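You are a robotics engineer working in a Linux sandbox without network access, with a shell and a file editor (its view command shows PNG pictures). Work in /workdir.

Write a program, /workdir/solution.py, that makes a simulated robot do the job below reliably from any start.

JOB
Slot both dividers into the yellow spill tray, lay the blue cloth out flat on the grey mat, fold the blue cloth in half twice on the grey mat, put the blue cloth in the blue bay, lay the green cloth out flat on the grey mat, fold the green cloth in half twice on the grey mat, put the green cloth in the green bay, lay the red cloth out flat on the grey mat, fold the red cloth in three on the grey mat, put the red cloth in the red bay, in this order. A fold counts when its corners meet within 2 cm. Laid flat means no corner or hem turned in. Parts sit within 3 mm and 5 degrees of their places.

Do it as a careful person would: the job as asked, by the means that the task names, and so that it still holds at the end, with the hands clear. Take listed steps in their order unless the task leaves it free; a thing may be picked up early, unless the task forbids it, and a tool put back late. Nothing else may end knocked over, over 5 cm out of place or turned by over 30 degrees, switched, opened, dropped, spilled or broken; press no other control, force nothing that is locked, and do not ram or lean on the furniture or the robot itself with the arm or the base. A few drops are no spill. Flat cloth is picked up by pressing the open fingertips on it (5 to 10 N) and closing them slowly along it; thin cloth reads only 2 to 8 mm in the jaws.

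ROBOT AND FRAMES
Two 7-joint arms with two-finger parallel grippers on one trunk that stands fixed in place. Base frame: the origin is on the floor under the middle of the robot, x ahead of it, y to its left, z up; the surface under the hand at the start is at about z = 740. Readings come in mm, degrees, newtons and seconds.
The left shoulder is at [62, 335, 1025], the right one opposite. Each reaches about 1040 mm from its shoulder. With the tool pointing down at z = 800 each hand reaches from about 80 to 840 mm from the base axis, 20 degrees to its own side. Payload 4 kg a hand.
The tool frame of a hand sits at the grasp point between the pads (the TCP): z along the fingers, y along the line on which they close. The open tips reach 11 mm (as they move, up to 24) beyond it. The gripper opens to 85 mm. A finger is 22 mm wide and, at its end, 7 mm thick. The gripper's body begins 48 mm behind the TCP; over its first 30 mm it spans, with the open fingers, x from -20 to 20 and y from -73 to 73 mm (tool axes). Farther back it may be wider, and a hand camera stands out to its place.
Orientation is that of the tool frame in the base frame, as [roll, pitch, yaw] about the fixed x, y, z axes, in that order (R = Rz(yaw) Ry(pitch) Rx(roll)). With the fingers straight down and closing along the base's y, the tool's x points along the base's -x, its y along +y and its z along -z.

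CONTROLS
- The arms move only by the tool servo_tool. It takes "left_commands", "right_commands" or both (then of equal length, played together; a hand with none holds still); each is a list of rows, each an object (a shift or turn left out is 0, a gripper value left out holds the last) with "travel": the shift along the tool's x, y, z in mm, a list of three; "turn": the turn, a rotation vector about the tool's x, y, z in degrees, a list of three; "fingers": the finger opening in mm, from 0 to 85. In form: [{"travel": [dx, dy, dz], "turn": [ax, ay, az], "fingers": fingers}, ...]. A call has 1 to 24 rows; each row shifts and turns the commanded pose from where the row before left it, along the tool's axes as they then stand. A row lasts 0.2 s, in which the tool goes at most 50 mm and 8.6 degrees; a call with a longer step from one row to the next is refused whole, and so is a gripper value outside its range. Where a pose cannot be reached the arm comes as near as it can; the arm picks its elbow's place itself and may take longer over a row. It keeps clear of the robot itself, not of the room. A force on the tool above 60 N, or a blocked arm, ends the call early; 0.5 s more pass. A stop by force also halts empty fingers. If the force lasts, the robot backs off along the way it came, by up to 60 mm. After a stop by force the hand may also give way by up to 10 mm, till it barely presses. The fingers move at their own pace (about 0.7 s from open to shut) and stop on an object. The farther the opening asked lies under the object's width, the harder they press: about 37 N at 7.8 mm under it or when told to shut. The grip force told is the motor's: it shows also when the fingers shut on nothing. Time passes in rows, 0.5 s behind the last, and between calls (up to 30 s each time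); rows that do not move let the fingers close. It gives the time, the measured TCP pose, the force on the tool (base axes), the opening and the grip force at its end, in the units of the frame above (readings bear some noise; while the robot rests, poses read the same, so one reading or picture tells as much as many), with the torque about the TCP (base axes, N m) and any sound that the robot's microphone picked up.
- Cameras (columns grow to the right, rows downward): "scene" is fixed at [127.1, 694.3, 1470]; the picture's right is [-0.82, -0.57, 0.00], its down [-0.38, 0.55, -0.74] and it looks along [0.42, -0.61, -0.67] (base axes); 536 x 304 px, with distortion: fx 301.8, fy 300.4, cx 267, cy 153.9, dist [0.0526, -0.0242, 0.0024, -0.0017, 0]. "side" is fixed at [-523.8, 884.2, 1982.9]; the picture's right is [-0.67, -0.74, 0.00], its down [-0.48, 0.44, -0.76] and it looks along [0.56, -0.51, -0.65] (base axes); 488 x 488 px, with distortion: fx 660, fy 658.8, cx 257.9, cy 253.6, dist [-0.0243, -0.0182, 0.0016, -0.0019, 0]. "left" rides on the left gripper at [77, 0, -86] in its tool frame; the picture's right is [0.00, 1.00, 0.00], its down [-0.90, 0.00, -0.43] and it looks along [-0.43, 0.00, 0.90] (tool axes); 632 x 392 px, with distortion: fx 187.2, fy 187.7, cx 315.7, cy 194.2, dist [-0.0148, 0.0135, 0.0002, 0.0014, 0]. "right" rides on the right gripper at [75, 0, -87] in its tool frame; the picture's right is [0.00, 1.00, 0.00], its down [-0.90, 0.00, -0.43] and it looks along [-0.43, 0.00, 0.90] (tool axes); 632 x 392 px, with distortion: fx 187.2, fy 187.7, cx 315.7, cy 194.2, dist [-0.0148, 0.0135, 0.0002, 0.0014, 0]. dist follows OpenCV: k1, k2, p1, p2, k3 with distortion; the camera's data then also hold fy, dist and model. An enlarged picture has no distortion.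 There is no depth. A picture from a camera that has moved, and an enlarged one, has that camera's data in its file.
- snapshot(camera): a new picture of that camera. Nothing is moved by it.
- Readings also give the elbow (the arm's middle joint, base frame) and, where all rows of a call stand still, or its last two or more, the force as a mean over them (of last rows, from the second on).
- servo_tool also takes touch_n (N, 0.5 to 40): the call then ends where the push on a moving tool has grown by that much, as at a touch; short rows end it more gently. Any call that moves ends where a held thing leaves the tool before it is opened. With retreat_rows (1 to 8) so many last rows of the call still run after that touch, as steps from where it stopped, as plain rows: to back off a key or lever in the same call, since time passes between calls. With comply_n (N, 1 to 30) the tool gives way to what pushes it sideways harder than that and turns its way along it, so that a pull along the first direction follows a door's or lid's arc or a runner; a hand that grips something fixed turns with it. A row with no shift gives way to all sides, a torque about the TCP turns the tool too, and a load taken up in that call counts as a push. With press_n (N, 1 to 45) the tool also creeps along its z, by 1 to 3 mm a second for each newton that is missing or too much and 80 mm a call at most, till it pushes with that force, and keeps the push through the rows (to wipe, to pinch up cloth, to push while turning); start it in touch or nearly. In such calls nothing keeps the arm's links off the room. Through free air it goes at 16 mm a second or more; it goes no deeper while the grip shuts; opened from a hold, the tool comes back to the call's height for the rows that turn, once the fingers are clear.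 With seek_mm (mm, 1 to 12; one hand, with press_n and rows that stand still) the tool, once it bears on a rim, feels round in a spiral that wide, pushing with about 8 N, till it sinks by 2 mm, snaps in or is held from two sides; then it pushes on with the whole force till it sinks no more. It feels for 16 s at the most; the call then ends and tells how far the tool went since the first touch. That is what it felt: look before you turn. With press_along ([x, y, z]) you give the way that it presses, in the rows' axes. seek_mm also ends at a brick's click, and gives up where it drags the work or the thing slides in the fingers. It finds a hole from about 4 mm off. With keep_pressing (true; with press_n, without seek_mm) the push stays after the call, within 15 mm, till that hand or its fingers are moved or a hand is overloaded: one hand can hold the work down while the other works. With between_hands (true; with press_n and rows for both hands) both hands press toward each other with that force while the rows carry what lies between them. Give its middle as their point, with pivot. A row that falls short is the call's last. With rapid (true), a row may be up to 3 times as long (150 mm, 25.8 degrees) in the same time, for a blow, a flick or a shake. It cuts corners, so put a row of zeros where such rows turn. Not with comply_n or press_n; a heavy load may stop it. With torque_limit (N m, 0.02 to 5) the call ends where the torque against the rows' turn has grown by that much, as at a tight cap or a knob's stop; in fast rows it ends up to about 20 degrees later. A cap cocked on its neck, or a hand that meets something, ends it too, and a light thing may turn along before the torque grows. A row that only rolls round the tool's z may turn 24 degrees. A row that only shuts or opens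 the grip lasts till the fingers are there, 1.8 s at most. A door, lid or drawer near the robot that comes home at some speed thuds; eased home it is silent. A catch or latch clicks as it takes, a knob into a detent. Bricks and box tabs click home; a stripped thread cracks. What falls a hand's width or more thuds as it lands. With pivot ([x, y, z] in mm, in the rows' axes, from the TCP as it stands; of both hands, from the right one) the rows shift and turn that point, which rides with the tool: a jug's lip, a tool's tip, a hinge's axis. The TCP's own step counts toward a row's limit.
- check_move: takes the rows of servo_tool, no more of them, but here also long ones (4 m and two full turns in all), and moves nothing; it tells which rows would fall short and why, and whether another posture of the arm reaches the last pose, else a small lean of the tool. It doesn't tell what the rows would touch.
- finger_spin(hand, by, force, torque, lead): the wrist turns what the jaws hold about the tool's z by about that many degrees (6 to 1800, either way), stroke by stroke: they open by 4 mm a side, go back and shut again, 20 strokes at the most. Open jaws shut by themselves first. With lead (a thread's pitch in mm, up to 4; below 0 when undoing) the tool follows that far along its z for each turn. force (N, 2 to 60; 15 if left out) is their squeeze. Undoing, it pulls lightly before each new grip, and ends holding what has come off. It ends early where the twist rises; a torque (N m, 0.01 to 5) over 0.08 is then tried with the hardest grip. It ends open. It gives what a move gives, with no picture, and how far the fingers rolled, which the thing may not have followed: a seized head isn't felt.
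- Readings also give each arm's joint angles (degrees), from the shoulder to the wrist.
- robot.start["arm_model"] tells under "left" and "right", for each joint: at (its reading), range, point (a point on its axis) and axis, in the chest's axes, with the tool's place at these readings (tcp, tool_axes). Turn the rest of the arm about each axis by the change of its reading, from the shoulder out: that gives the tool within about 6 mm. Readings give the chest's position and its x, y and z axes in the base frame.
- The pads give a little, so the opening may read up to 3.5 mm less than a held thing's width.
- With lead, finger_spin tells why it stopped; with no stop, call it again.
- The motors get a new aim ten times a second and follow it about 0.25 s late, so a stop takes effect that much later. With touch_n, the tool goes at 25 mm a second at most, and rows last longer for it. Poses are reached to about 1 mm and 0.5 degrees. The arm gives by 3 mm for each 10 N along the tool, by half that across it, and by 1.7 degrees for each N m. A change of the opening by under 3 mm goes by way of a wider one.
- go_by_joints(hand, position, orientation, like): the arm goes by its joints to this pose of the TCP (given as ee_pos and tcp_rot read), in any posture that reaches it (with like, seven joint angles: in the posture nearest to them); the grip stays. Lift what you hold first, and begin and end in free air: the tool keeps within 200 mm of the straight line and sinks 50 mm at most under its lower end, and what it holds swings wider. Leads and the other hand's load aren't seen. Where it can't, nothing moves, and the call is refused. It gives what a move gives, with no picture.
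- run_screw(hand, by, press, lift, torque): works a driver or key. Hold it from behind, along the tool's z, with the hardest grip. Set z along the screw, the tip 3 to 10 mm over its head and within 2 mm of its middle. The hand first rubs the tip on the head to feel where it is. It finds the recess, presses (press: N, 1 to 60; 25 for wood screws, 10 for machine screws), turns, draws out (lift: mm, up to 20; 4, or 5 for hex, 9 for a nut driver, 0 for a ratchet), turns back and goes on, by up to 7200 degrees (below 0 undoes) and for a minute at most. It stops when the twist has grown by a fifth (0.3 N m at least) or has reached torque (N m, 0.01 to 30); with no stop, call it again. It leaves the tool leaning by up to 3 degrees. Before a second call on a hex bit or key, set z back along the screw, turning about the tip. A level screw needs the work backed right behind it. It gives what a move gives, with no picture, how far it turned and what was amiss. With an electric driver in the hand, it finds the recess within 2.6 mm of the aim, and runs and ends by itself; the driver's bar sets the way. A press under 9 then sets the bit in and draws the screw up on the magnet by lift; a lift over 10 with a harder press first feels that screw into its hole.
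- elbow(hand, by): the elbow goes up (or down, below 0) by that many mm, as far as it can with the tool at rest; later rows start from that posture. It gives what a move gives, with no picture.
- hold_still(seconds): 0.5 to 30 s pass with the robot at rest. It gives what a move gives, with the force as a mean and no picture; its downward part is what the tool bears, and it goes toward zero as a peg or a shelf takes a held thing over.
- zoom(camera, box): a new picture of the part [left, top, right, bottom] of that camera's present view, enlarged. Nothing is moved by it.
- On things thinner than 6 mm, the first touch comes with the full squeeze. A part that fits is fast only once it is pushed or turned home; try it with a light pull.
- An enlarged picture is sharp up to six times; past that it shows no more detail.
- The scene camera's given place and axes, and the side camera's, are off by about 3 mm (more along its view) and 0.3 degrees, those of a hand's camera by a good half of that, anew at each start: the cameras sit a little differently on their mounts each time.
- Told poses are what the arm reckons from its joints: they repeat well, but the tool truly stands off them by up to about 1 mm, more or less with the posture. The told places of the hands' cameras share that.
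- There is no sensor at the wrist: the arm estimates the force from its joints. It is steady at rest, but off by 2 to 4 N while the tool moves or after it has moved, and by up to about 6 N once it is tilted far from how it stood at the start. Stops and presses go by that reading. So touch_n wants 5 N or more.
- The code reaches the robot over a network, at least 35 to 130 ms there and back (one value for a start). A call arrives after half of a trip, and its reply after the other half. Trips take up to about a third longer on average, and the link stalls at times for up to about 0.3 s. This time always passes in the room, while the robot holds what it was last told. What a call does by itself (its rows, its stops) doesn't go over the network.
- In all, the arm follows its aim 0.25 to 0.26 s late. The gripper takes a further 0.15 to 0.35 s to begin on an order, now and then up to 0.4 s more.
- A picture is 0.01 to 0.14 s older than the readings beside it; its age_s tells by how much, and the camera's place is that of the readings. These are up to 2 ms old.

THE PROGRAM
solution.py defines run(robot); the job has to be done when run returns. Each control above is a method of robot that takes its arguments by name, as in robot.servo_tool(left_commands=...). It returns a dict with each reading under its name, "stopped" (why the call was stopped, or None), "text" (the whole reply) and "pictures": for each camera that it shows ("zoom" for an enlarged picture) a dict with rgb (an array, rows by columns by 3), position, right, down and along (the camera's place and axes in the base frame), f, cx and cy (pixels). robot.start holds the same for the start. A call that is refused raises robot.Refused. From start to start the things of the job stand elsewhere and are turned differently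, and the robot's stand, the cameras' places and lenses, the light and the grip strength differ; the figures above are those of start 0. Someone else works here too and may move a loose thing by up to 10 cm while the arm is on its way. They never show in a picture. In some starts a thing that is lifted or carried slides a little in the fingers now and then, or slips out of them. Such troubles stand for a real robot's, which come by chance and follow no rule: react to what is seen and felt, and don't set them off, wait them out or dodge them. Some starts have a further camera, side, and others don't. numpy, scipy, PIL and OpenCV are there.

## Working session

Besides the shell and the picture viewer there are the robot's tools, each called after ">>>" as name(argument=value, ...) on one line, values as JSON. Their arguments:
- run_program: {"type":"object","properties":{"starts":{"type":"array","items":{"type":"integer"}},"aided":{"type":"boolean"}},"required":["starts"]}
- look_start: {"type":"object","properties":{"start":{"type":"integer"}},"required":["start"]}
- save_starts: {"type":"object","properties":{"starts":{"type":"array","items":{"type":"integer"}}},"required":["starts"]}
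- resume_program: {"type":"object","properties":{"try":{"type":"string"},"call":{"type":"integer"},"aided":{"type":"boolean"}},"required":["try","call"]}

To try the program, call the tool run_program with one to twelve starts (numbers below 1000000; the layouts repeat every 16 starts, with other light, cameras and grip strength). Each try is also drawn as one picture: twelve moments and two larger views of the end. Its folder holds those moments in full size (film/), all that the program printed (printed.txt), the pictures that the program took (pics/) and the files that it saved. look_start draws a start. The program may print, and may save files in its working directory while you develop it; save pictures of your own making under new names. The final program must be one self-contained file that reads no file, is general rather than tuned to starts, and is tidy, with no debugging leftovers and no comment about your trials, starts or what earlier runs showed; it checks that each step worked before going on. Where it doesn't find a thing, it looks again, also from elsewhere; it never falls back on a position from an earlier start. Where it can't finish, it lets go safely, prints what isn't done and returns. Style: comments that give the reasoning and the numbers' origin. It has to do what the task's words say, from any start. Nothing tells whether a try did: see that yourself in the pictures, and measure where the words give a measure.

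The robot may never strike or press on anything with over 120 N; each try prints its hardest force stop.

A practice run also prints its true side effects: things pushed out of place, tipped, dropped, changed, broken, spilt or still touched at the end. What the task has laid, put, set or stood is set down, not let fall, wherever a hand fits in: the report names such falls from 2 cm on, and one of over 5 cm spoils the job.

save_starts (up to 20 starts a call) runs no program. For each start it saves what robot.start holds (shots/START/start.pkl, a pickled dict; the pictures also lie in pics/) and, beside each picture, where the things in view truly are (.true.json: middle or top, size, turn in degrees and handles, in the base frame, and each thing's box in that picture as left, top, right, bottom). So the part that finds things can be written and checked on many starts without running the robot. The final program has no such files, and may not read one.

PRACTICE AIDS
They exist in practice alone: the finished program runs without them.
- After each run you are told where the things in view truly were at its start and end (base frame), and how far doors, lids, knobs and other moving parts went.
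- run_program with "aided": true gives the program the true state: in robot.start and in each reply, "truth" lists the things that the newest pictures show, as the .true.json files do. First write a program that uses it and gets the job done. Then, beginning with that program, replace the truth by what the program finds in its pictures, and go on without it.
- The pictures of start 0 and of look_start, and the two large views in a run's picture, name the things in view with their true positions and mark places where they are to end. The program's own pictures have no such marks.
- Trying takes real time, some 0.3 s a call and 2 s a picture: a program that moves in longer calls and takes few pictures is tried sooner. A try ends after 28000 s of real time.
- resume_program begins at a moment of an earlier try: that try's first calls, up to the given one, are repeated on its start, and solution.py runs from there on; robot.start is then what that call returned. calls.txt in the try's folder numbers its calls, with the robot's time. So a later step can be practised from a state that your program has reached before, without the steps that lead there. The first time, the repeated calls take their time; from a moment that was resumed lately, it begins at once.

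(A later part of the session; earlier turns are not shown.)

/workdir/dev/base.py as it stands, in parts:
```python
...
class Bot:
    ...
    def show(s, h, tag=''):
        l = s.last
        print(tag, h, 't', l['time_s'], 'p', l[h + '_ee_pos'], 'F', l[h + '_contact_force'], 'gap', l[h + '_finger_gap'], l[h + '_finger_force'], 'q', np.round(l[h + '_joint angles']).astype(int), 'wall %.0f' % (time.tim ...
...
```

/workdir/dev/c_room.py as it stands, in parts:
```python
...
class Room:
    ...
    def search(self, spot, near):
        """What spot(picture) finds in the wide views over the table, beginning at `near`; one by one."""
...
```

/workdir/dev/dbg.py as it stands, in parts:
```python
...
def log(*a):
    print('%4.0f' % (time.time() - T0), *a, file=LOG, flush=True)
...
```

```bash
cd /workdir; grep -v 'corner in' runs/053_start73/log.txt | awk '/OP lay223W/{f=1} f' | cut -c1-260 | head -44; cat dev/show.py | head -30
```

```text
 146 OP lay223W
 147 PLAN [('left', 2), ('right', 8)] [13, 15]
 152 #23 t=56.4  L p=[323.2  -6.6 836.6] F=[-0.3  2.1  1.5] gap=38.1 q=[ 52  32   0 106   2  43 -58] R p=[549.9   4.3 837. ] F=[0.3 0.5 1.3] gap=38.4 q=[ 34  54   6  61 -10  72 -22] 
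 152    K [[550, 247, 742], [559, -6, 743], [304, -17, 746], [307, 236, 756]]
 157 #24 t=58.2  L p=[323.5  -5.6 766.1] F=[0.8 1.9 0. ] gap=38.1 q=[ 52  41   0 108   2  33 -58] R p=[549.3   4.9 766.9] F=[-1.3 -1.6  0.8] gap=38.4 q=[ 34  59   5  64 -11  64 -22] 
 157    K [[550, 247, 742], [559, -6, 744], [304, -18, 742], [307, 236, 756]]
 166 #25 t=60.4 {'press_n': 7.0} L p=[323.9  -6.  764.7] F=[-1.4  2.5  7.2] gap=38.1 q=[ 52  41   0 108   2  33 -58] R p=[549.2   4.9 766.1] F=[-2.6 -3.4  7.5] gap=38.9 q=[ 34  59   5  64 -11  64 -22] 
 166    K [[550, 247, 742], [559, -6, 744], [304, -18, 742], [307, 236, 756]]
 174 #26 t=62.0 {'press_n': 7.0} L p=[324.2  -4.3 766.4] F=[-0.7  0.8  8.3] gap=2.5 q=[ 52  40   0 108   2  33 -58] R p=[549.2   6.8 767.9] F=[-1.6  0.4  8.4] gap=2.5 q=[ 34  59   5  64 -11  64 -22] 
 174    K [[554, 237, 742], [551, 7, 751], [307, -5, 743], [309, 227, 757]]
 174 GAPS [2.5, 2.5]
 174 PINCH [2.5, 2.5] [23, 16] [2, 1]
 183 #27 t=63.7  L p=[331.9  -0.1 905. ] F=[2.5 1.1 1.9] gap=2.5 q=[ 51  25   0 102   3  53 -56] R p=[527.8  -9.8 783.1] F=[-3.   1.  -6.5] gap=0.0 q=[ 34  60   6  58 -10  76 -26] !! stopped in row 6 (right hand): the arm was blocked; the commanded pose is now
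 183    K [[529, 204, 742], [523, -20, 756], [315, -1, 881], [291, 164, 755]]
 192 #28 t=65.5  L p=[279.6  84.5 986.6] F=[-3.  -1.3  0.9] gap=0.0 q=[ 43   7  -7 111   4  61 -25] R p=[457.9 -16.1 963.1] F=[-1.   1.2  8.2] gap=0.0 q=[ 40  32  12  79 -14  72 -53] !! stopped in row 6 (left hand): the held thing left the tool; the commanded 
 192    K [[529, 202, 742], [526, -16, 746], [429, -43, 742], [372, 142, 753]]
 197 #29 t=67.9  L p=[ 240.8  222.3 1029.2] F=[ 0.   0.1 -0.6] gap=0.0 q=[ 39 -14   6 121   2  71  56] R p=[ 239.9   -5.3 1027.8] F=[-1.2  0.6  1.1] gap=0.0 q=[  96    5   42  106   -7   63 -142] 
 197    K [[529, 202, 742], [526, -16, 746], [429, -43, 742], [372, 142, 753]]
 207 #30 t=71.5  L p=[522.7 222.6 770.1] F=[ 0.3  0.7 -0.3] gap=0.0 q=[ 20  42  10 103 -10  34  86] R p=[521.4  -5.8 770.8] F=[-0.3 -0.3  2.1] gap=0.0 q=[ 49  51  29  88 -41  46 -90] 
 207    K [[529, 204, 742], [531, -4, 742], [429, -45, 742], [373, 142, 754]]
 213 #31 t=73.1  L p=[522.8 222.6 770.2] F=[0.6 1.  0.1] gap=26.0 q=[ 20  42  10 103 -10  34  86] R p=[521.2  -6.2 770.4] F=[0.2 0.2 2.3] gap=26.0 q=[ 49  51  29  89 -41  46 -90] 
 213    K [[529, 204, 742], [530, -3, 742], [429, -45, 742], [373, 142, 754]]
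 220 #32 t=74.5  L p=[542.  221.8 770.4] F=[ 0.8  1.1 -1.1] gap=26.0 q=[ 19  44   9  99 -10  36  86] R p=[541.7  -5.  771.3] F=[-1.8 -0.5  0.6] gap=26.0 q=[ 48  53  30  85 -40  48 -91] 
 220    K [[529, 205, 742], [530, -3, 742], [429, -46, 742], [373, 142, 755]]
 225 #33 t=75.8  L p=[542.  221.8 770.3] F=[1.  0.5 0.1] gap=0.0 q=[ 19  44   9  99 -10  36  86] R p=[541.5  -5.  771.1] F=[-2.5 -0.3  1. ] gap=0.0 q=[ 48  53  30  85 -41  48 -91] 
 225    K [[529, 205, 742], [530, -4, 742], [429, -46, 742], [372, 142, 754]]
 225 REGRIP [0.0, 0.0]
 230 #34 t=76.8  L p=[548.8 221.  770.9] F=[0.  0.5 0.6] gap=0.0 q=[12 52  3 79 -5 61 82] R p=[548.4  -4.6 771.9] F=[0.3 0.  1.6] gap=0.0 q=[  36   60   21   65  -33   70 -100] 
 230    K [[529, 205, 742], [529, -4, 742], [429, -46, 742], [372, 142, 754]]
 230 ENDGAP [0.0, 0.0]
 235 #35 t=78.2  L p=[548.8 221.3 770.6] F=[0.7 0.5 0.2] gap=14.0 q=[12 52  3 79 -5 61 82] R p=[548.7  -4.9 771.8] F=[ 0.6 -0.8  1.6] gap=14.0 q=[  36   60   21   65  -33   70 -100] 
 235    K [[529, 205, 742], [529, -4, 742], [429, -46, 742], [372, 142, 754]]
 239 #36 t=80.0  L p=[554.8 221.5 797.4] F=[-0.5  0.6 -0.5] gap=14.0 q=[12 51  2 77 -5 65 82] R p=[555.   -8.9 798.2] F=[-0.3 -0.3  1.5] gap=14.0 q=[  36   58   22   63  -32   74 -100] 
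 239    K [[529, 205, 742], [529, -4, 742], [429, -46, 742], [372, 142, 754]]
 241 #37 t=81.2  L p=[554.7 221.5 858. ] F=[-0.2  1.3 -1.7] gap=40.0 q=[12 46  2 74 -4 73 82] R p=[555.1  -8.4 858.1] F=[-0.1 -0.7  1.1] gap=40.0 q=[  36   54   23   60  -31   80 -103] 
 241    K [[529, 205, 742], [529, -4, 742], [429, -46, 742], [372, 142, 754]]
 245 #38 t=84.3  L p=[ 393.8  110.9 1051.2] F=[-0.3 -0.8 -1. ] gap=40.0 q=[ 50  13  21  91  -5  77 -28] R p=[ 420.7 -270.6  961.1] F=[ 0.4 -1.4  1. ] gap=40.0 q=[ 18  13  10 108  -3  59  -6] 
 245    K [[529, 205, 742], [529, -4, 742], [429, -46, 742], [372, 142, 754]]
 247 #39 t=85.2 {'hand': 'left', 'by': 20.9421090047706} L p=[ 393.6  110.9 1051.2] F=[ 1.3  0.9 -1.4] gap=40.0 q=[ 50  13  21  91  -5  77 -28] !! left hand out of reach, approached as far as the arm can: row 1
 249 #40 t=87.0 {'hand': 'left'} L p=[ 393.7  110.5 1051.6] F=[ 0.7 -0.1 -1.2] gap=40.0 q=[ 34  13   1  91   0  76 -33] 
 251 #41 zoom left lay223W
 251 STATE 0.6 787.0 edges [170. 209. 108. 197.] diag 270 215 [[529, 205, 742], [529, -4, 742], [429, -46, 742], [372, 142, 754]]
 251 SEEN 39217 [273. 192. 234. 201.] [ 8. 92. 11. 19.] [[333, 175], [349, -97], [521, -10], [528, 223]] EXT [264. 214.]
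 251 OP lay233T
import sys,pickle,glob,os; sys.path.insert(0,'/workdir/dev')
from a_core import *
# usage: show.py cols size files...   (map view: far = up, left = left)
cols,size=int(sys.argv[1]),int(sys.argv[2]); ims=[]
for f in sys.argv[3:]:
    D=pickle.load(open(f,'rb')); p=D['pic']
    if os.environ.get('RAW'):
        im=p['rgb'][...,::-1].copy()
        if p['down'][2]>.7: im=im[::-1,::-1].copy()
        im=cv2.resize(im,(size,size*392//632),interpolation=cv2.INTER_AREA)
    else:
        H,W=p['rgb'].shape[:2]
        ray=p['along']+p['right']*(W/2-p['cx'])/p['f']+p['down']*(H/2-p['cy'])/p['f']
        t=(741-p['position'][2])/ray[2]; c=p['position']+t*ray; half=float(os.environ.get('HALF',0)) or abs(t)*H/p['f']/2*1.05
        pl=Plan(p,c[:2]-half,c[:2]+half,742,2*half/size)
        im=np.ascontiguousarray((pl.rgb*pl.seen[...,None])[:size,:size].transpose(1,0,2)[::-1,::-1,::-1])
        for t in D.get('truth') or []:
            if 'own_corners' in t:
                for k,X in enumerate(np.array(t['own_corners'],float)):
                    X=p['position']+(X-p['position'])*(742-p['position'][2])/(X[2]-p['position'][2])
                    u=pl.to_px(X); q=(int(size-1-u[1]),int(size-1-u[0]))
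                    cv2.circle(im,q,6,(0,255,255),1); cv2.putText(im,str(k),(q[0]+6,q[1]-6),0,.45,(0,255,255),1)
    s=f.split('/')[-2].split('_')[-1][5:]+':'+f.split('/')[-1][1:-4]+' '+str(D.get('tag',''))
    cv2.putText(im,s,(3,14),0,0.45,(0,0,0),3);cv2.putText(im,s,(3,14),0,0.45,(255,255,255),1)
    ims.append(im)
H=max(i.shape[0] for i in ims);W=max(i.shape[1] for i in ims)
m=np.zeros(((len(ims)+cols-1)//cols*H,cols*W,3),np.uint8)
for k,i in enumerate(ims): m[k//cols*H:k//cols*H+i.shape[0],k%cols*W:k%cols*W+i.shape[1]]=i
cv2.imwrite('/tmp/m.png',m)
```

```bash
cd /workdir; python3 dev/show.py 6 300 $(ls runs/053_start73/p*.pkl | head -24); grep -n -B3 -A3 "arm was blocked" runs/053_start73/log.txt | cut -c1-330 | tail -8
```

```text
--
417-1109 PINCH [2.5, 2.0] [19, 12] [2, 0]
418-1127 #164 t=355.5  L p=[ 542.5  166.9 1031. ] F=[ 0.8  0.3 -2. ] gap=0.0 q=[  4  31   7  76 -34  84 -72] R p=[ 529.7   22.1 1010. ] F=[-0.8 -0.6 -9.6] gap=2.5 q=[ 30  43 -15  51   9  88  28] !! stopped in row 10 (left hand): the held thing left the tool; the commanded pose is now the measured one
419-1127    K [[535, 3, 742], [487, -1, 755], [525, 10, 986], [491, 30, 785]]
420:1136 #165 t=357.4  L p=[ 580.2  185.1 1033.6] F=[ 0.3  0.5 -3. ] gap=0.0 q=[  3  33   9  73 -37  82 -78] R p=[ 573.2   43.5 1002.6] F=[ -4.9  -2.5 -12.2] gap=2.5 q=[ 29  49 -18  42  12  89  49] !! stopped in row 4 (right hand): the arm was blocked; the commanded pose is now the measured one
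421-1136    K [[535, 3, 742], [497, 1, 756], [573, 32, 978], [511, 42, 779]]
422-1139 #166 t=358.2  L p=[ 580.2  186.1 1033.5] F=[ 0.1 -0.3 -1.7] gap=0.0 q=[  3  33   9  73 -37  82 -78] R p=[ 575.9   43.2 1003.8] F=[ -8.3  -2.3 -16.3] gap=2.5 q=[ 28  48 -19  44  12  87  49] 
423-1139    K [[535, 3, 742], [497, 1, 757], [577, 32, 979], [510, 42, 780]]
```

View /tmp/m.png

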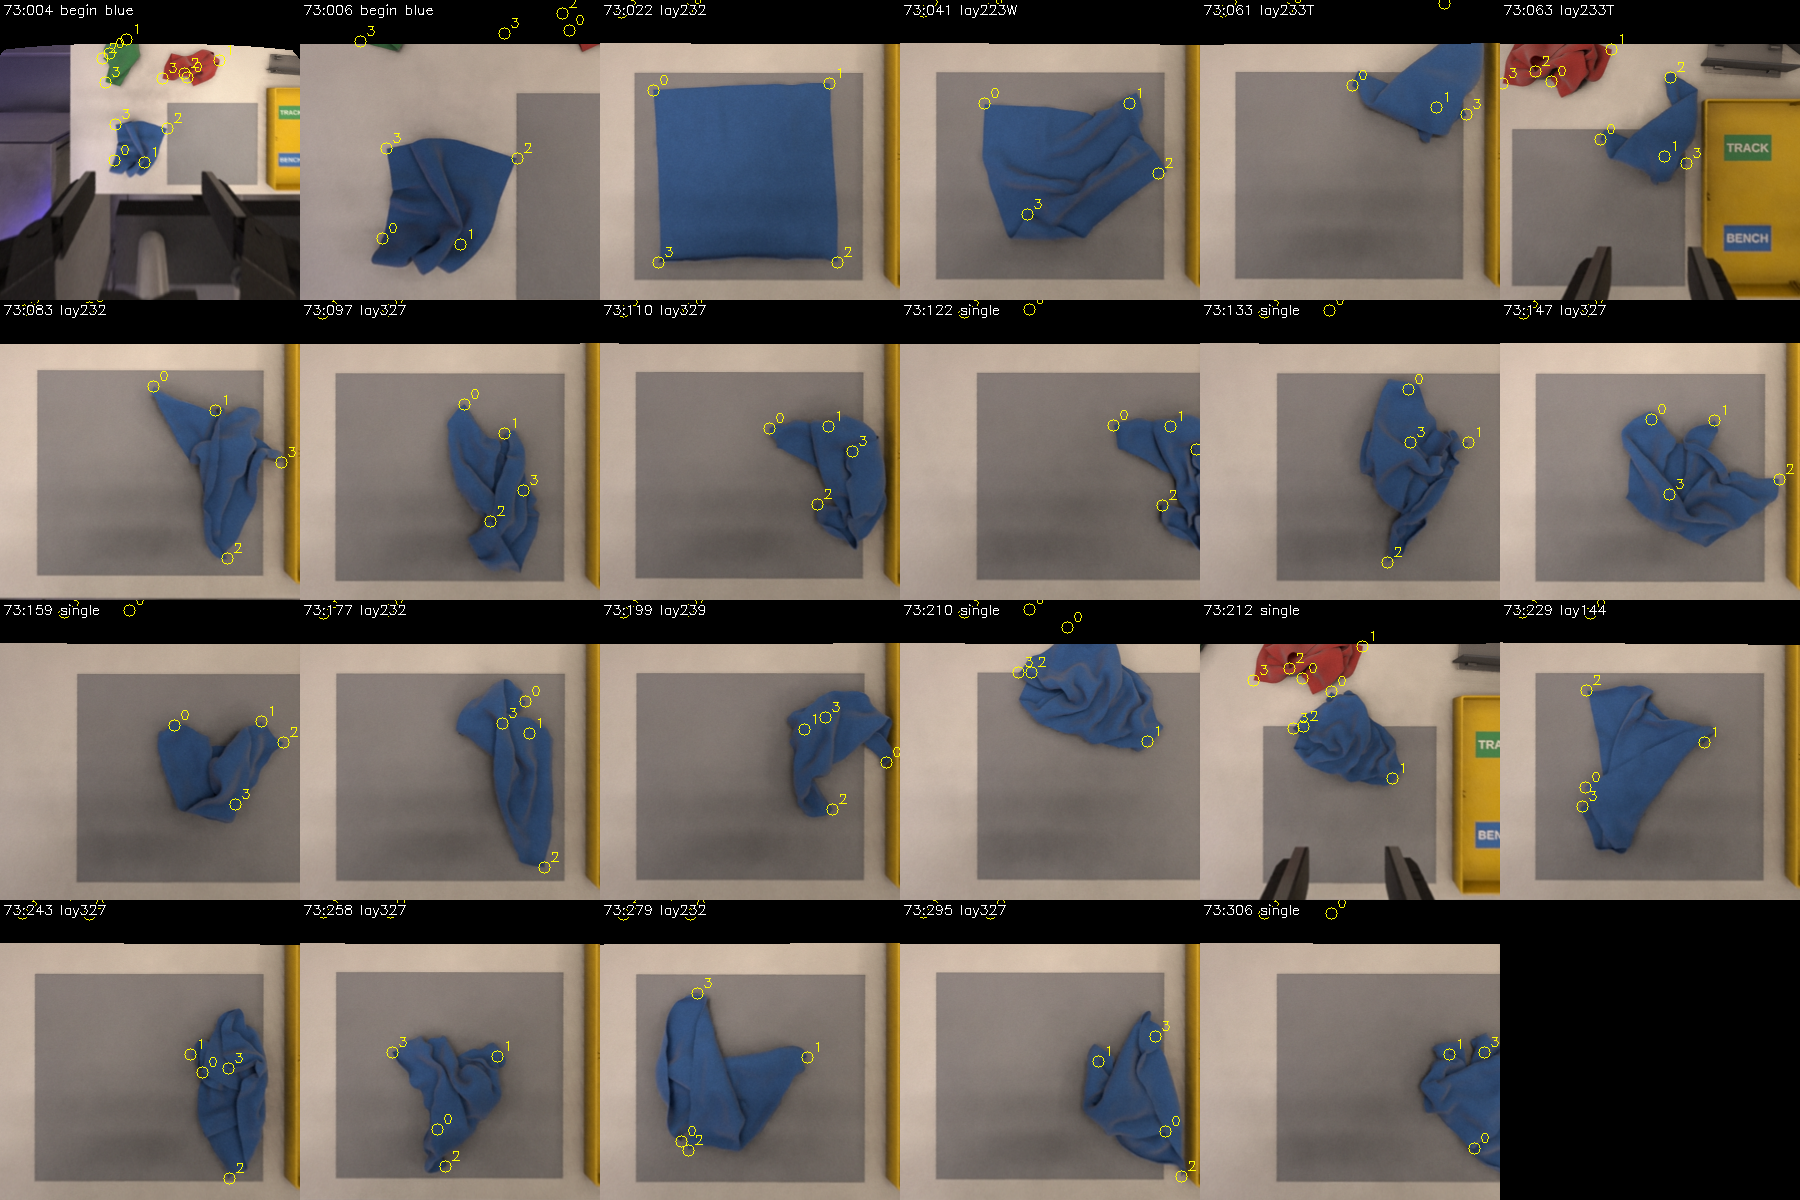

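```bash
cd /workdir; python3 - <<'E'
import re,glob,os
for run in range(20,54):
    ops=hook=0; ev=[]
    for d in sorted(glob.glob('runs/%03d_*'%run)):
        if not os.path.exists(d+'/log.txt'): continue
        t=open(d+'/log.txt').read(); ops+=len(re.findall(r'PINCH|OP smooth',t))
        blocks=t.split(' OP ')[1:]; seen=False
        for b in blocks:
            z=[float(v) for v in re.findall(r'STATE \S+ (\S+)',b) if v!='None']
            if z and max(z)>880 and not seen: ev.append('%s HOOK %s'%(d[9:],b.split()[0])); seen=True
        for b in blocks:
            m=re.search(r'\((\w+) hand\): the arm was blocked',b)
            if m and b.startswith(('lay','single','fold','stow')): ev.append('%s blocked %s %s'%(d[9:],m.group(1)[0],b.split()[0])); break
    print(run,ops,ev)
E
```

```text
20 27 ['start1 blocked l lay220W', 'start2 blocked l fold2', 'start4 blocked l fold2']
21 0 []
22 0 []
23 0 []
24 0 []
25 0 ['start1 blocked r fold2']
26 0 []
27 0 []
28 0 []
29 0 []
30 0 []
31 0 []
32 25 ['start0 blocked r stow', 'start24 blocked r stow', 'start30 blocked r stow', 'start4 blocked r stow']
33 0 ['start3 blocked r lay160']
34 77 []
35 1 []
36 1 []
37 2 []
38 1 []
39 1 []
40 1 []
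41 72 ['start0 blocked r foldA', 'start6 blocked r foldA', 'start7 blocked r foldA', 'start9 blocked r foldA']
42 59 ['start1 HOOK lay232', 'start13 HOOK lay232', 'start4 HOOK lay232']
43 52 []
44 1 ['start5 blocked r foldC']
45 53 ['start15 blocked r lay225W', 'start4 blocked r lay230W']
46 89 []
47 51 []
48 150 []
49 180 ['start32 blocked l single', 'start36 blocked r stow', 'start38 blocked l single', 'start40 blocked r single', 'start43 blocked l single']
50 0 []
51 0 []
52 0 []
53 196 ['start57 HOOK smooth26', 'start68 HOOK lay165', 'start68 blocked l single', 'start73 blocked r lay223W']
```

```bash
cd /workdir; RAW=1 python3 dev/show.py 3 600 runs/053_start57/p15[46].pkl runs/053_start68/p16[79].pkl $(ls runs/053_start68/p*.pkl | awk -F'/p' '$2+0>170' | head -5); grep -v 'corner in' runs/053_start68/log.txt | awk '/#169 zoom/{f=1} f' | grep -v 'OP \|PLAN\|SEEN\|GAPS' | sed 's/F=\[[^]]*\]//g; s/q=\[[^]]*\]//g' | cut -c1-150 | paste - - | head -50 | cut -c1-230
```

```text
1334 #169 zoom left lay165	1334 STATE 0.19 1035.0 edges [224. 236. 254. 170.] diag 74 308 [[185, 322, 832], [232, 211, 1035], [194, 262, 789], [337, 181, 747]]
1349 #170 t=361.5  L p=[407.1 433.4 967.6]  gap=40.0  R p=[132.7 199.1 848.2]  gap=41.8  !! right hand out of reach, approached as far as the arm can:	1349    K [[335, 468, 743], [395, 459, 952], [296, 452, 741], [352, 239, 757]]
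1352 #171 t=362.4 {'hand': 'left', 'by': 21.6058279607264} L p=[407.1 433.3 967.6]  gap=40.0  !! left hand out of reach, approached as far as the arm 	1357 #172 t=363.8 {'hand': 'right', 'by': 40.183819443034736} R p=[132.8 198.8 
1360 #173 t=364.5  L p=[407.1 433.4 967.7]  gap=40.0  	1360    K [[335, 468, 743], [395, 459, 952], [296, 452, 741], [352, 239, 757]]
1363 #174 t=365.3  L p=[420.1 450.4 960.4]  gap=40.0  	1363    K [[340, 488, 745], [408, 476, 945], [297, 468, 741], [366, 259, 757]]
1366 #175 t=366.1  R p=[132.5 198.7 853.4]  gap=41.8  !! right hand out of reach, approached as far as the arm can: row 1 (row 1: the arm would meet t	1366    K [[340, 489, 745], [408, 476, 945], [297, 469, 741], [367, 260, 757]]
1379 #176 t=369.6 {'hand': 'right'} R p=[ 420.2 -269.9  960.1]  gap=41.8  	1393 #177 t=373.2  L p=[419.9 450.1 960.4]  gap=40.0  R p=[131.4 198.3 849.6]  gap=41.8  !! right hand out of reach, approached as far as the arm can:
1393    K [[340, 489, 745], [408, 476, 945], [297, 469, 741], [367, 260, 757]]	1396 #178 t=374.1 {'hand': 'left', 'by': 22.635875728406972} L p=[420.  450.1 960.3]  gap=40.0  !! left hand out of reach, approached as far as the ar
1400 #179 t=375.3 {'hand': 'right', 'by': 35.75288122028883} R p=[131.6 198.1 850. ]  gap=41.8  !! right hand out of reach, approached as far as the a	1403 #180 t=376.1  R p=[131.5 197.9 858.5]  gap=41.8  !! right hand out of reac
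1403    K [[340, 489, 745], [408, 476, 945], [297, 469, 741], [367, 260, 757]]	1415 #181 t=379.6 {'hand': 'right'} R p=[ 419.7 -270.   960.2]  gap=41.8  
1429 #182 t=383.2  L p=[419.9 450.1 960.5]  gap=40.0  R p=[133.6 200.1 849.8]  gap=41.8  !! right hand out of reach, approached as far as the arm can:	1429    K [[341, 489, 745], [408, 476, 945], [297, 469, 741], [367, 260, 757]]
1433 #183 t=384.0 {'hand': 'left', 'by': 22.990919293516754} L p=[420.  449.9 960.4]  gap=40.0  !! left hand out of reach, approached as far as the ar	1437 #184 t=385.3 {'hand': 'right', 'by': 35.770894675956924} R p=[133.1 200.3 
1437 !! UNREACHED	1440 #185 t=386.0  R p=[133.5 199.9 859.3]  gap=41.8  !! right hand out of reach, approached as far as the arm can: row 1 (row 1: the arm would meet t
1440    K [[340, 489, 745], [408, 476, 945], [297, 469, 741], [367, 260, 757]]	1440 PINCH miss [97] [2]
1453 #186 t=389.3  L p=[ 110.6  245.8 1049.3]  gap=40.0  R p=[ 420.3 -269.8  962.3]  gap=41.8  	1453    K [[109, 346, 806], [99, 272, 1034], [110, 339, 790], [211, 212, 741]]
1454 #187 zoom left single	1460 #188 t=390.7  L p=[ 102.8  249.5 1049.4]  gap=40.0  R p=[ 420.1 -269.4  961.5]  gap=41.8  !! left hand out of reach, approached as far as the arm
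1460    K [[105, 353, 804], [91, 275, 1034], [111, 338, 792], [190, 185, 741]]	1463 #189 t=391.5  L p=[ 102.9  249.4 1049.4]  gap=40.0  
1463    K [[105, 353, 804], [91, 275, 1034], [110, 338, 792], [190, 185, 741]]	1476 #190 t=395.1 {'hand': 'left'} L p=[420.4 450.1 960.1]  gap=40.0  
1485 #191 t=397.2  L p=[ 131.3  344.7 1023.7]  gap=40.0  R p=[ 419.4 -270.1  960.5]  gap=41.8  !! left hand out of reach, approached as far as the arm	1485    K [[85, 431, 782], [119, 370, 1009], [54, 404, 766], [259, 284, 748]]
1488 #192 t=398.0  L p=[ 131.6  344.8 1023.8]  gap=40.0  	1488    K [[78, 418, 781], [120, 370, 1009], [52, 402, 766], [259, 284, 748]]
1499 #193 t=400.9 {'hand': 'left'} L p=[420.5 450.1 959.8]  gap=40.0  	1508 #194 t=403.1  L p=[ 131.1  345.3 1023.6]  gap=40.0  R p=[ 420.  -270.   959.1]  gap=41.8  !! left hand out of reach, approached as far as the arm
1508    K [[77, 426, 783], [119, 370, 1009], [51, 403, 766], [264, 306, 749]]	1509 #195 zoom left single
1510 STATE 0.21 1009.0 edges [226. 236. 254. 234.] diag 43 305 [[78, 430, 784], [119, 370, 1009], [51, 402, 766], [264, 306, 749]]	1519 #196 t=405.5  L p=[ 131.4  345.  1024.3]  gap=38.5  R p=[ 407.8 -239.9  952.6]  gap=37.4  !! l
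1519    K [[70, 403, 783], [119, 370, 1010], [47, 398, 767], [264, 306, 749]]	1522 #197 t=406.3  L p=[ 131.4  345.  1024.3]  gap=38.5  
1522    K [[72, 416, 784], [120, 370, 1010], [47, 398, 767], [264, 306, 749]]	1534 #198 t=409.2 {'hand': 'left'} L p=[420.5 450.  960.1]  gap=38.5  
1536 #199 t=410.0  R p=[ 407.8 -240.   952.5]  gap=37.4  	1536    K [[395, 472, 741], [408, 474, 945], [343, 501, 743], [253, 307, 750]]
1541 #200 t=411.5 {'hand': 'right'} R p=[ 419.9 -270.   959.9]  gap=37.4  	1564 #201 t=417.4  L p=[192.8 453.1 897.1]  gap=38.5  R p=[288.1  59.6 892.3]  gap=37.4  !! left hand out of reach, approached as far as the arm can: 
1564    K [[347, 511, 751], [171, 444, 876], [278, 513, 741], [266, 302, 751]]	1571 #202 t=419.6 {'hand': 'left', 'by': 55.70966831310989} L p=[192.9 453.1 897.1]  gap=38.5  !! left hand out of reach, approached as far as the arm
1574 #203 t=420.3  L p=[192.9 453.2 897.1]  gap=38.5  	1574    K [[347, 511, 751], [172, 444, 876], [278, 513, 741], [266, 302, 751]]
1600 #204 t=427.9 {'hand': 'left'} L p=[420.3 449.5 960.5]  gap=38.5  	1603 #205 t=428.6  R p=[288.4  59.3 892.6]  gap=37.4  
1603    K [[377, 508, 742], [408, 473, 946], [315, 535, 743], [272, 311, 751]]	1611 #206 t=431.2 {'hand': 'right'} R p=[ 420.1 -269.9  960.4]  gap=37.4  
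1630 #207 t=437.4  L p=[183.4 454.7 897.7]  gap=38.5  R p=[287.8  58.5 892.3]  gap=37.4  !! left hand out of reach, approached as far as the arm can: 	1630    K [[326, 525, 755], [163, 444, 877], [255, 533, 741], [278, 309, 751]]
1635 #208 t=439.3 {'hand': 'left', 'by': 48.52342071414341} L p=[183.4 454.7 897.7]  gap=38.5  !! left hand out of reach, approached as far as the arm	1635 !! UNREACHED
1642 #209 t=441.5  L p=[183.8 455.  967.5]  gap=38.5  R p=[287.8  58.9 961.5]  gap=37.4  	1642    K [[211, 531, 744], [163, 444, 947], [142, 482, 708], [297, 322, 750]]
1642 PINCH miss [85, 75] [2, 1]	1652 #210 t=444.6  L p=[ 109.9  402.5 1028.3]  gap=38.5  R p=[ 396.2 -209.8  960.3]  gap=37.4  !! left hand out of reach, approached as far as the arm
1652    K [[34, 463, 787], [91, 419, 1011], [30, 427, 766], [251, 387, 748]]	1656 #211 t=445.7 {'hand': 'left', 'by': 71.57456716819638} L p=[ 109.8  402.5 1028.3]  gap=38.5  !! left hand out of reach, approached as far as the 
1658 #212 t=446.5  L p=[ 109.8  402.5 1028.3]  gap=38.5  	1658    K [[33, 460, 787], [91, 419, 1011], [32, 430, 766], [251, 387, 748]]
1681 #213 t=454.0 {'hand': 'left'} L p=[420.3 450.  959.7]  gap=38.5  	1684 #214 t=454.8  R p=[ 396.1 -209.5  960.3]  gap=37.4  
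1684    K [[366, 579, 748], [408, 473, 944], [301, 539, 744], [345, 378, 749]]	1687 #215 t=455.9 {'hand': 'right'} R p=[ 420.5 -269.8  959.9]  gap=37.4  
1694 #216 t=458.1  L p=[ 114.   389.4 1042.7]  gap=38.5  R p=[ 419.  -269.4  960. ]  gap=37.4  !! left hand out of reach, approached as far as the arm	1694    K [[32, 473, 818], [102, 413, 1027], [25, 468, 793], [197, 388, 741]]
1697 #217 t=458.8  L p=[ 114.4  389.5 1042.9]  gap=38.5  	1697    K [[29, 466, 816], [102, 413, 1028], [18, 461, 794], [196, 386, 741]]
1708 #218 t=462.5 {'hand': 'left'} L p=[419.5 449.8 960.7]  gap=38.5  	1716 #219 t=464.8  L p=[ 115.9  387.6 1041.6]  gap=38.5  R p=[ 420.  -269.6  959.8]  gap=37.4  !! left hand out of reach, approached as far as the arm
1716    K [[37, 464, 815], [104, 411, 1027], [26, 458, 790], [170, 384, 712]]	1717 #220 zoom left lay234
1717 STATE 0.19 1027.0 edges [186. 230. 254. 182.] diag 28 329 [[45, 467, 812], [104, 411, 1027], [31, 461, 789], [176, 388, 707]]	1724 #221 t=467.1  L p=[ 116.2  387.6 1041.7]  gap=42.5  R p=[ 420.1 -269.7  959.9]  gap=37.4  !! l
1724    K [[37, 445, 813], [104, 413, 1027], [20, 442, 790], [186, 393, 700]]	1726 #222 t=467.8  L p=[ 116.2  387.6 1041.7]  gap=42.5  
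1726    K [[35, 441, 813], [104, 413, 1027], [18, 437, 790], [187, 393, 699]]	1735 #223 t=470.8 {'hand': 'left'} L p=[420.  450.5 959.8]  gap=42.5  
1747 #224 t=474.3  L p=[-46.6 513.8 836.6]  gap=42.5  R p=[ 420.6 -271.3  959.9]  gap=37.4  	1747    K [[-109, 540, 593], [-77, 506, 828], [-136, 534, 589], [56, 430, 522]]
1751 #225 t=475.6 {'hand': 'left', 'by': 31.582612141084837} L p=[-46.8 514.  836.6]  gap=42.5  !! left hand out of reach, approached as far as the ar	1753 #226 t=476.4 {'hand': 'left', 'by': 24.32764575937449} L p=[-46.7 513.9 83
1757 #227 t=477.5  L p=[-46.9 513.7 767.5]  gap=42.5  	1757    K [[-160, 524, 537], [-77, 506, 759], [-177, 539, 534], [-40, 468, 415]]
1762 #228 t=479.7 {'press_n': 7.0} L p=[-49.5 508.5 755.1]  gap=42.5  	1762    K [[-157, 522, 523], [-80, 501, 747], [-173, 538, 520], [-34, 481, 403]]
```

View /tmp/m.png

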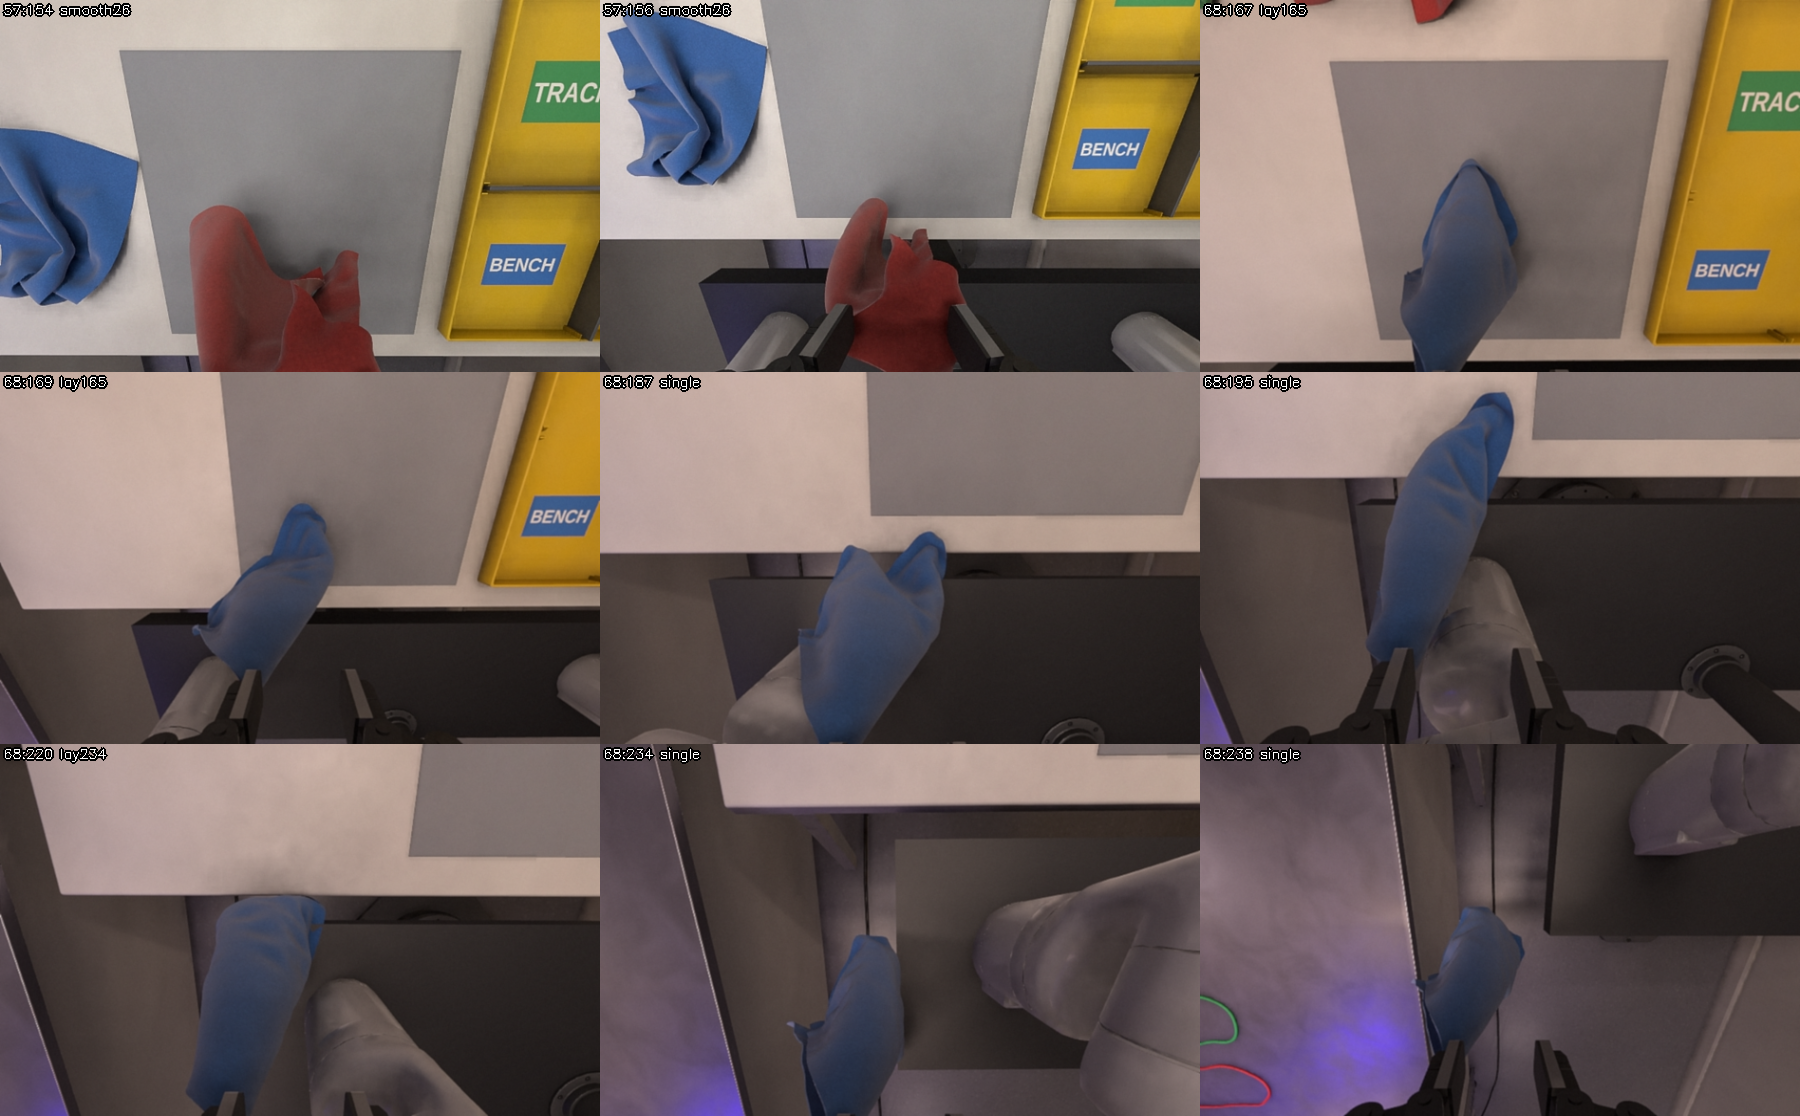

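```bash
cd /workdir; python3 dev/f3.py runs/053* | cut -c1-260; python3 - <<'E'
import re,glob,subprocess
fs=[]
for d in sorted(glob.glob('/workdir/runs/053_*')):
    t=open(d+'/log.txt').read()
    for m in re.finditer(r'#(\d+) zoom right \S+\n *\d+ STATE .*\n *\d+ SEEN.*\n *\d+ BAY.*\n *\d+ STOWED (\w+)',t):
        n=int(m.group(1)); prev=[int(x) for x in re.findall(r'#(\d+) zoom left',t) if int(x)<n][-1]
        fs+=['%s/p%03d.pkl'%(d,prev),'%s/p%03d.pkl'%(d,n)]; print(d[-7:],n,m.group(2))
subprocess.run(['python3','dev/show.py','6','320']+fs,env=dict(HALF='135',PATH='/usr/bin:/usr/local/bin:/bin'))
E
```

```text
49 pre   0, -1, 1   0,  1, 7 pg 0,3 | end   0, -1, 1   5, -2, 3 /   0,  7,18   3,  6,12 d10 ('F', '[126.2 133.5] 0.94 0.182')
49 pre  -1,  5, 2   1, -5,14 pg 1,9 | end  -1,  5, 1   2, -4,12 /   6, 13,11 -128,-67,21 d156 ('F', '[137.9 139.4] 0.85 0.146')
49 pre   0,  0, 3   0,  0, 4 pg 6,3 | end   0,  0, 2   4, -3, 1 / -13, 16,18   1,  4,12 d26 ('F', '[134.5 134.5] 0.9 0.029')
50 pre  -1, -1, 1   1,  1,10 pg -1,5 | end  -1, -1, 1  11, -6, 3 /  -4,  7, 8  -2,  6, 1 d19 ('F', '[130.9 137.2] 0.93 0.032')
58 pre   5, -1, 2  -5,  1,15 pg 0,7 | end   5, -1, 1  11, -2, 7 /   5,  6,19  -2,  2,13 d13 ('F', '[130.5 136.5] 0.9 0.036')
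58 pre   0,  6, 2   0, -6,18 pg -5,-1 | end   0,  7, 1   5, -4, 4 / -85,-128,18   0,  2,13 d159 ('F', '[138.9 129.4] 0.94 0.155')
58 pre   1,  2, 1  -1, -2,14 pg 8,-2 | end   1,  2, 1   5, -3, 5 /  -6, -3,18   3,  1, 5 d11 ('T', '[122.7 131.9] 0.95 0.045') | bay   0,  4, 5   0, -4,11 / -23, -3,19 -12,  6, 7 d24
59 pre   1,  1, 1  -1, -1,13 pg -2,0 | end   1,  1, 1   3, -2, 4 /  -1,-14,16   2,  1, 5 d15 ('T', '[126.5 131. ] 0.95 0.033') | bay   1, -1, 4  -1,  1, 6 /  -5,-11,20   1,  4, 8 d16
59 pre  -1, -4, 5   1,  4, 6 pg -5,2 | end   6,  0, 1   1,  5, 1 /  -9,  7,19   3,  9, 6 d16 ('T', '[130.6 129.7] 0.94 0.037') | bay   1, -2, 5  -1,  2, 4 / -12, -5,22  -2,  3,11 d13
64 pre  -1, -2, 1   1,  2, 3 pg 2,6 | end  -2, -2, 1  -1,  1, 3 /   4,-11,11   2, -2, 4 d13 ('T', '[129.4 133. ] 0.96 0.029') | bay   0, -1, 4   0,  1, 6 / -12,  0,16 -13,  3, 9 d13
64 pre   1, -3, 8  -1,  3,15 pg 0,6 | end   2, -2, 5   4,  2, 7 /   5, -3,17   2,  3, 8 d6 ('T', '[129.4 129.1] 0.96 0.033') | bay  -1, -3, 5   1,  3, 7 /   4, -5,17  -1,  4, 8 d10 | bay  -2,  0, 7   2,  0,10 /   4, -8,22  -1,  4,14 d13
66 pre  -1,  0, 1   1,  0, 8 pg -1,3 | end  -1,  0, 1   0,  2, 4 /   7, -1,15   6,  2, 7 d8 ('T', '[129.4 135.3] 0.93 0.027') | bay  -1, -4, 4   1,  4, 6 /   4,  0,20   3,  6,10 d10
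66 pre   1,  2, 1  -1, -2,16 pg 1,7 | end   1,  2, 1   5,  1, 7 /   9, -2,23   7,  6, 9 d8 ('F', '[131.5 136.5] 0.92 0.028')
66 pre  -3, -3,12   3,  3,13 pg 2,3 | end   4,  1, 4   6,  3, 6 /   7,  8,12  -4,  2,12 d13 ('T', '[130.6 132.5] 0.94 0.029') | bay  -5,  3,13   5, -3,10 /   8, -8,23  -6,-10,18 d17
68 pre   1, -1, 3  -1,  1, 7 pg -5,1 | end   1, -1, 1   9, -5, 1 / -34,-55,23   7,  8,10 d76 ('F', '[120.6 136.3] 0.89 0.233')
start50 223 True
start52 254 True
start58 276 True
start59 86 True
start59 206 True
start64 68 False
start64 193 True
start66 68 True
start66 284 TrueTraceback (most recent call last):
  File "/workdir/dev/show.py", line 2, in <module>
    from a_core import *
  File "/workdir/dev/a_core.py", line 6, in <module>
    import cv2
ModuleNotFoundError: No module named 'cv2'
```

View /tmp/m.png

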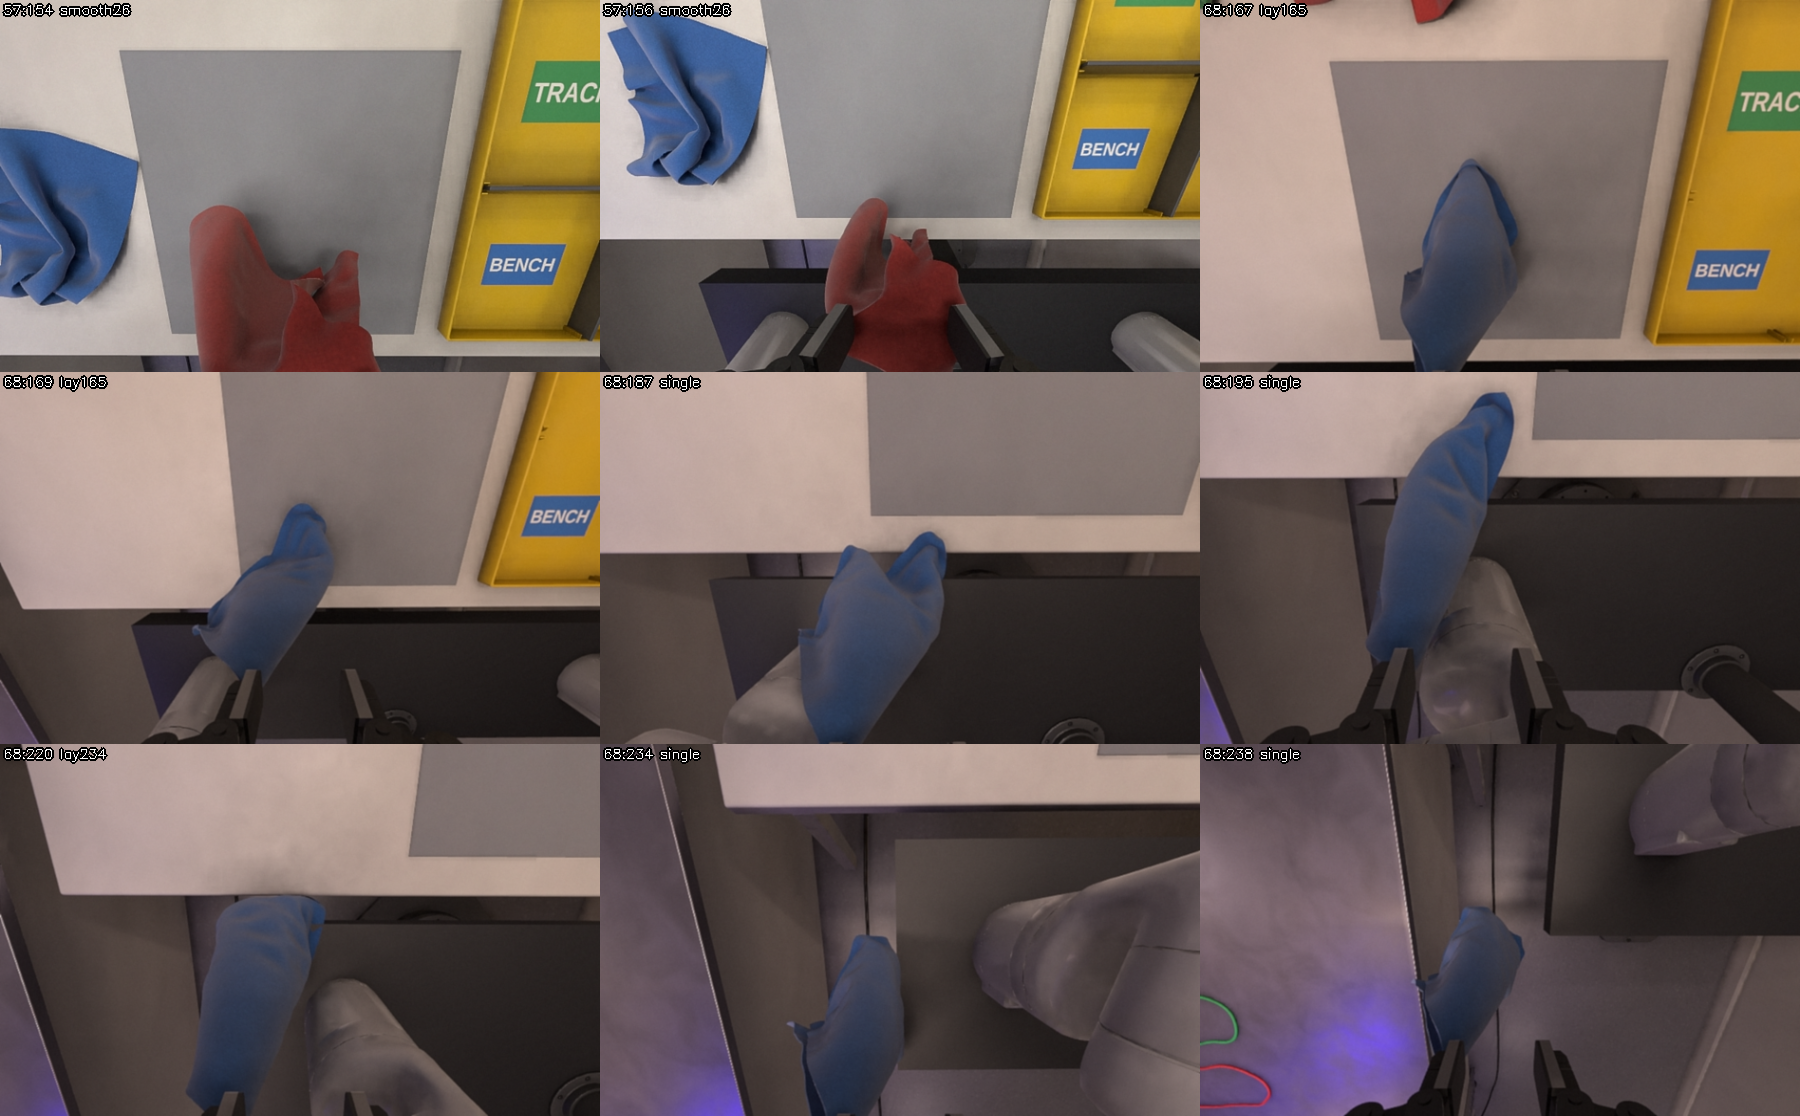

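```bash
cd /workdir; cat > dev/baypics.py <<'E'
import re,sys
for d in sys.argv[1:]:
    t=open(d+'/log.txt').read()
    for m in re.finditer(r'#(\d+) zoom right \S+\n *\d+ STATE .*\n *\d+ SEEN.*\n *\d+ BAY.*\n *\d+ STOWED (\w+)',t):
        n=int(m.group(1)); prev=[int(x) for x in re.findall(r'#(\d+) zoom left',t) if int(x)<n][-1]
        print('%s/p%03d.pkl'%(d,prev),'%s/p%03d.pkl'%(d,n))
E
HALF=135 python3 dev/show.py 6 320 $(python3 dev/baypics.py runs/053*)
```

```text
(no output)
```

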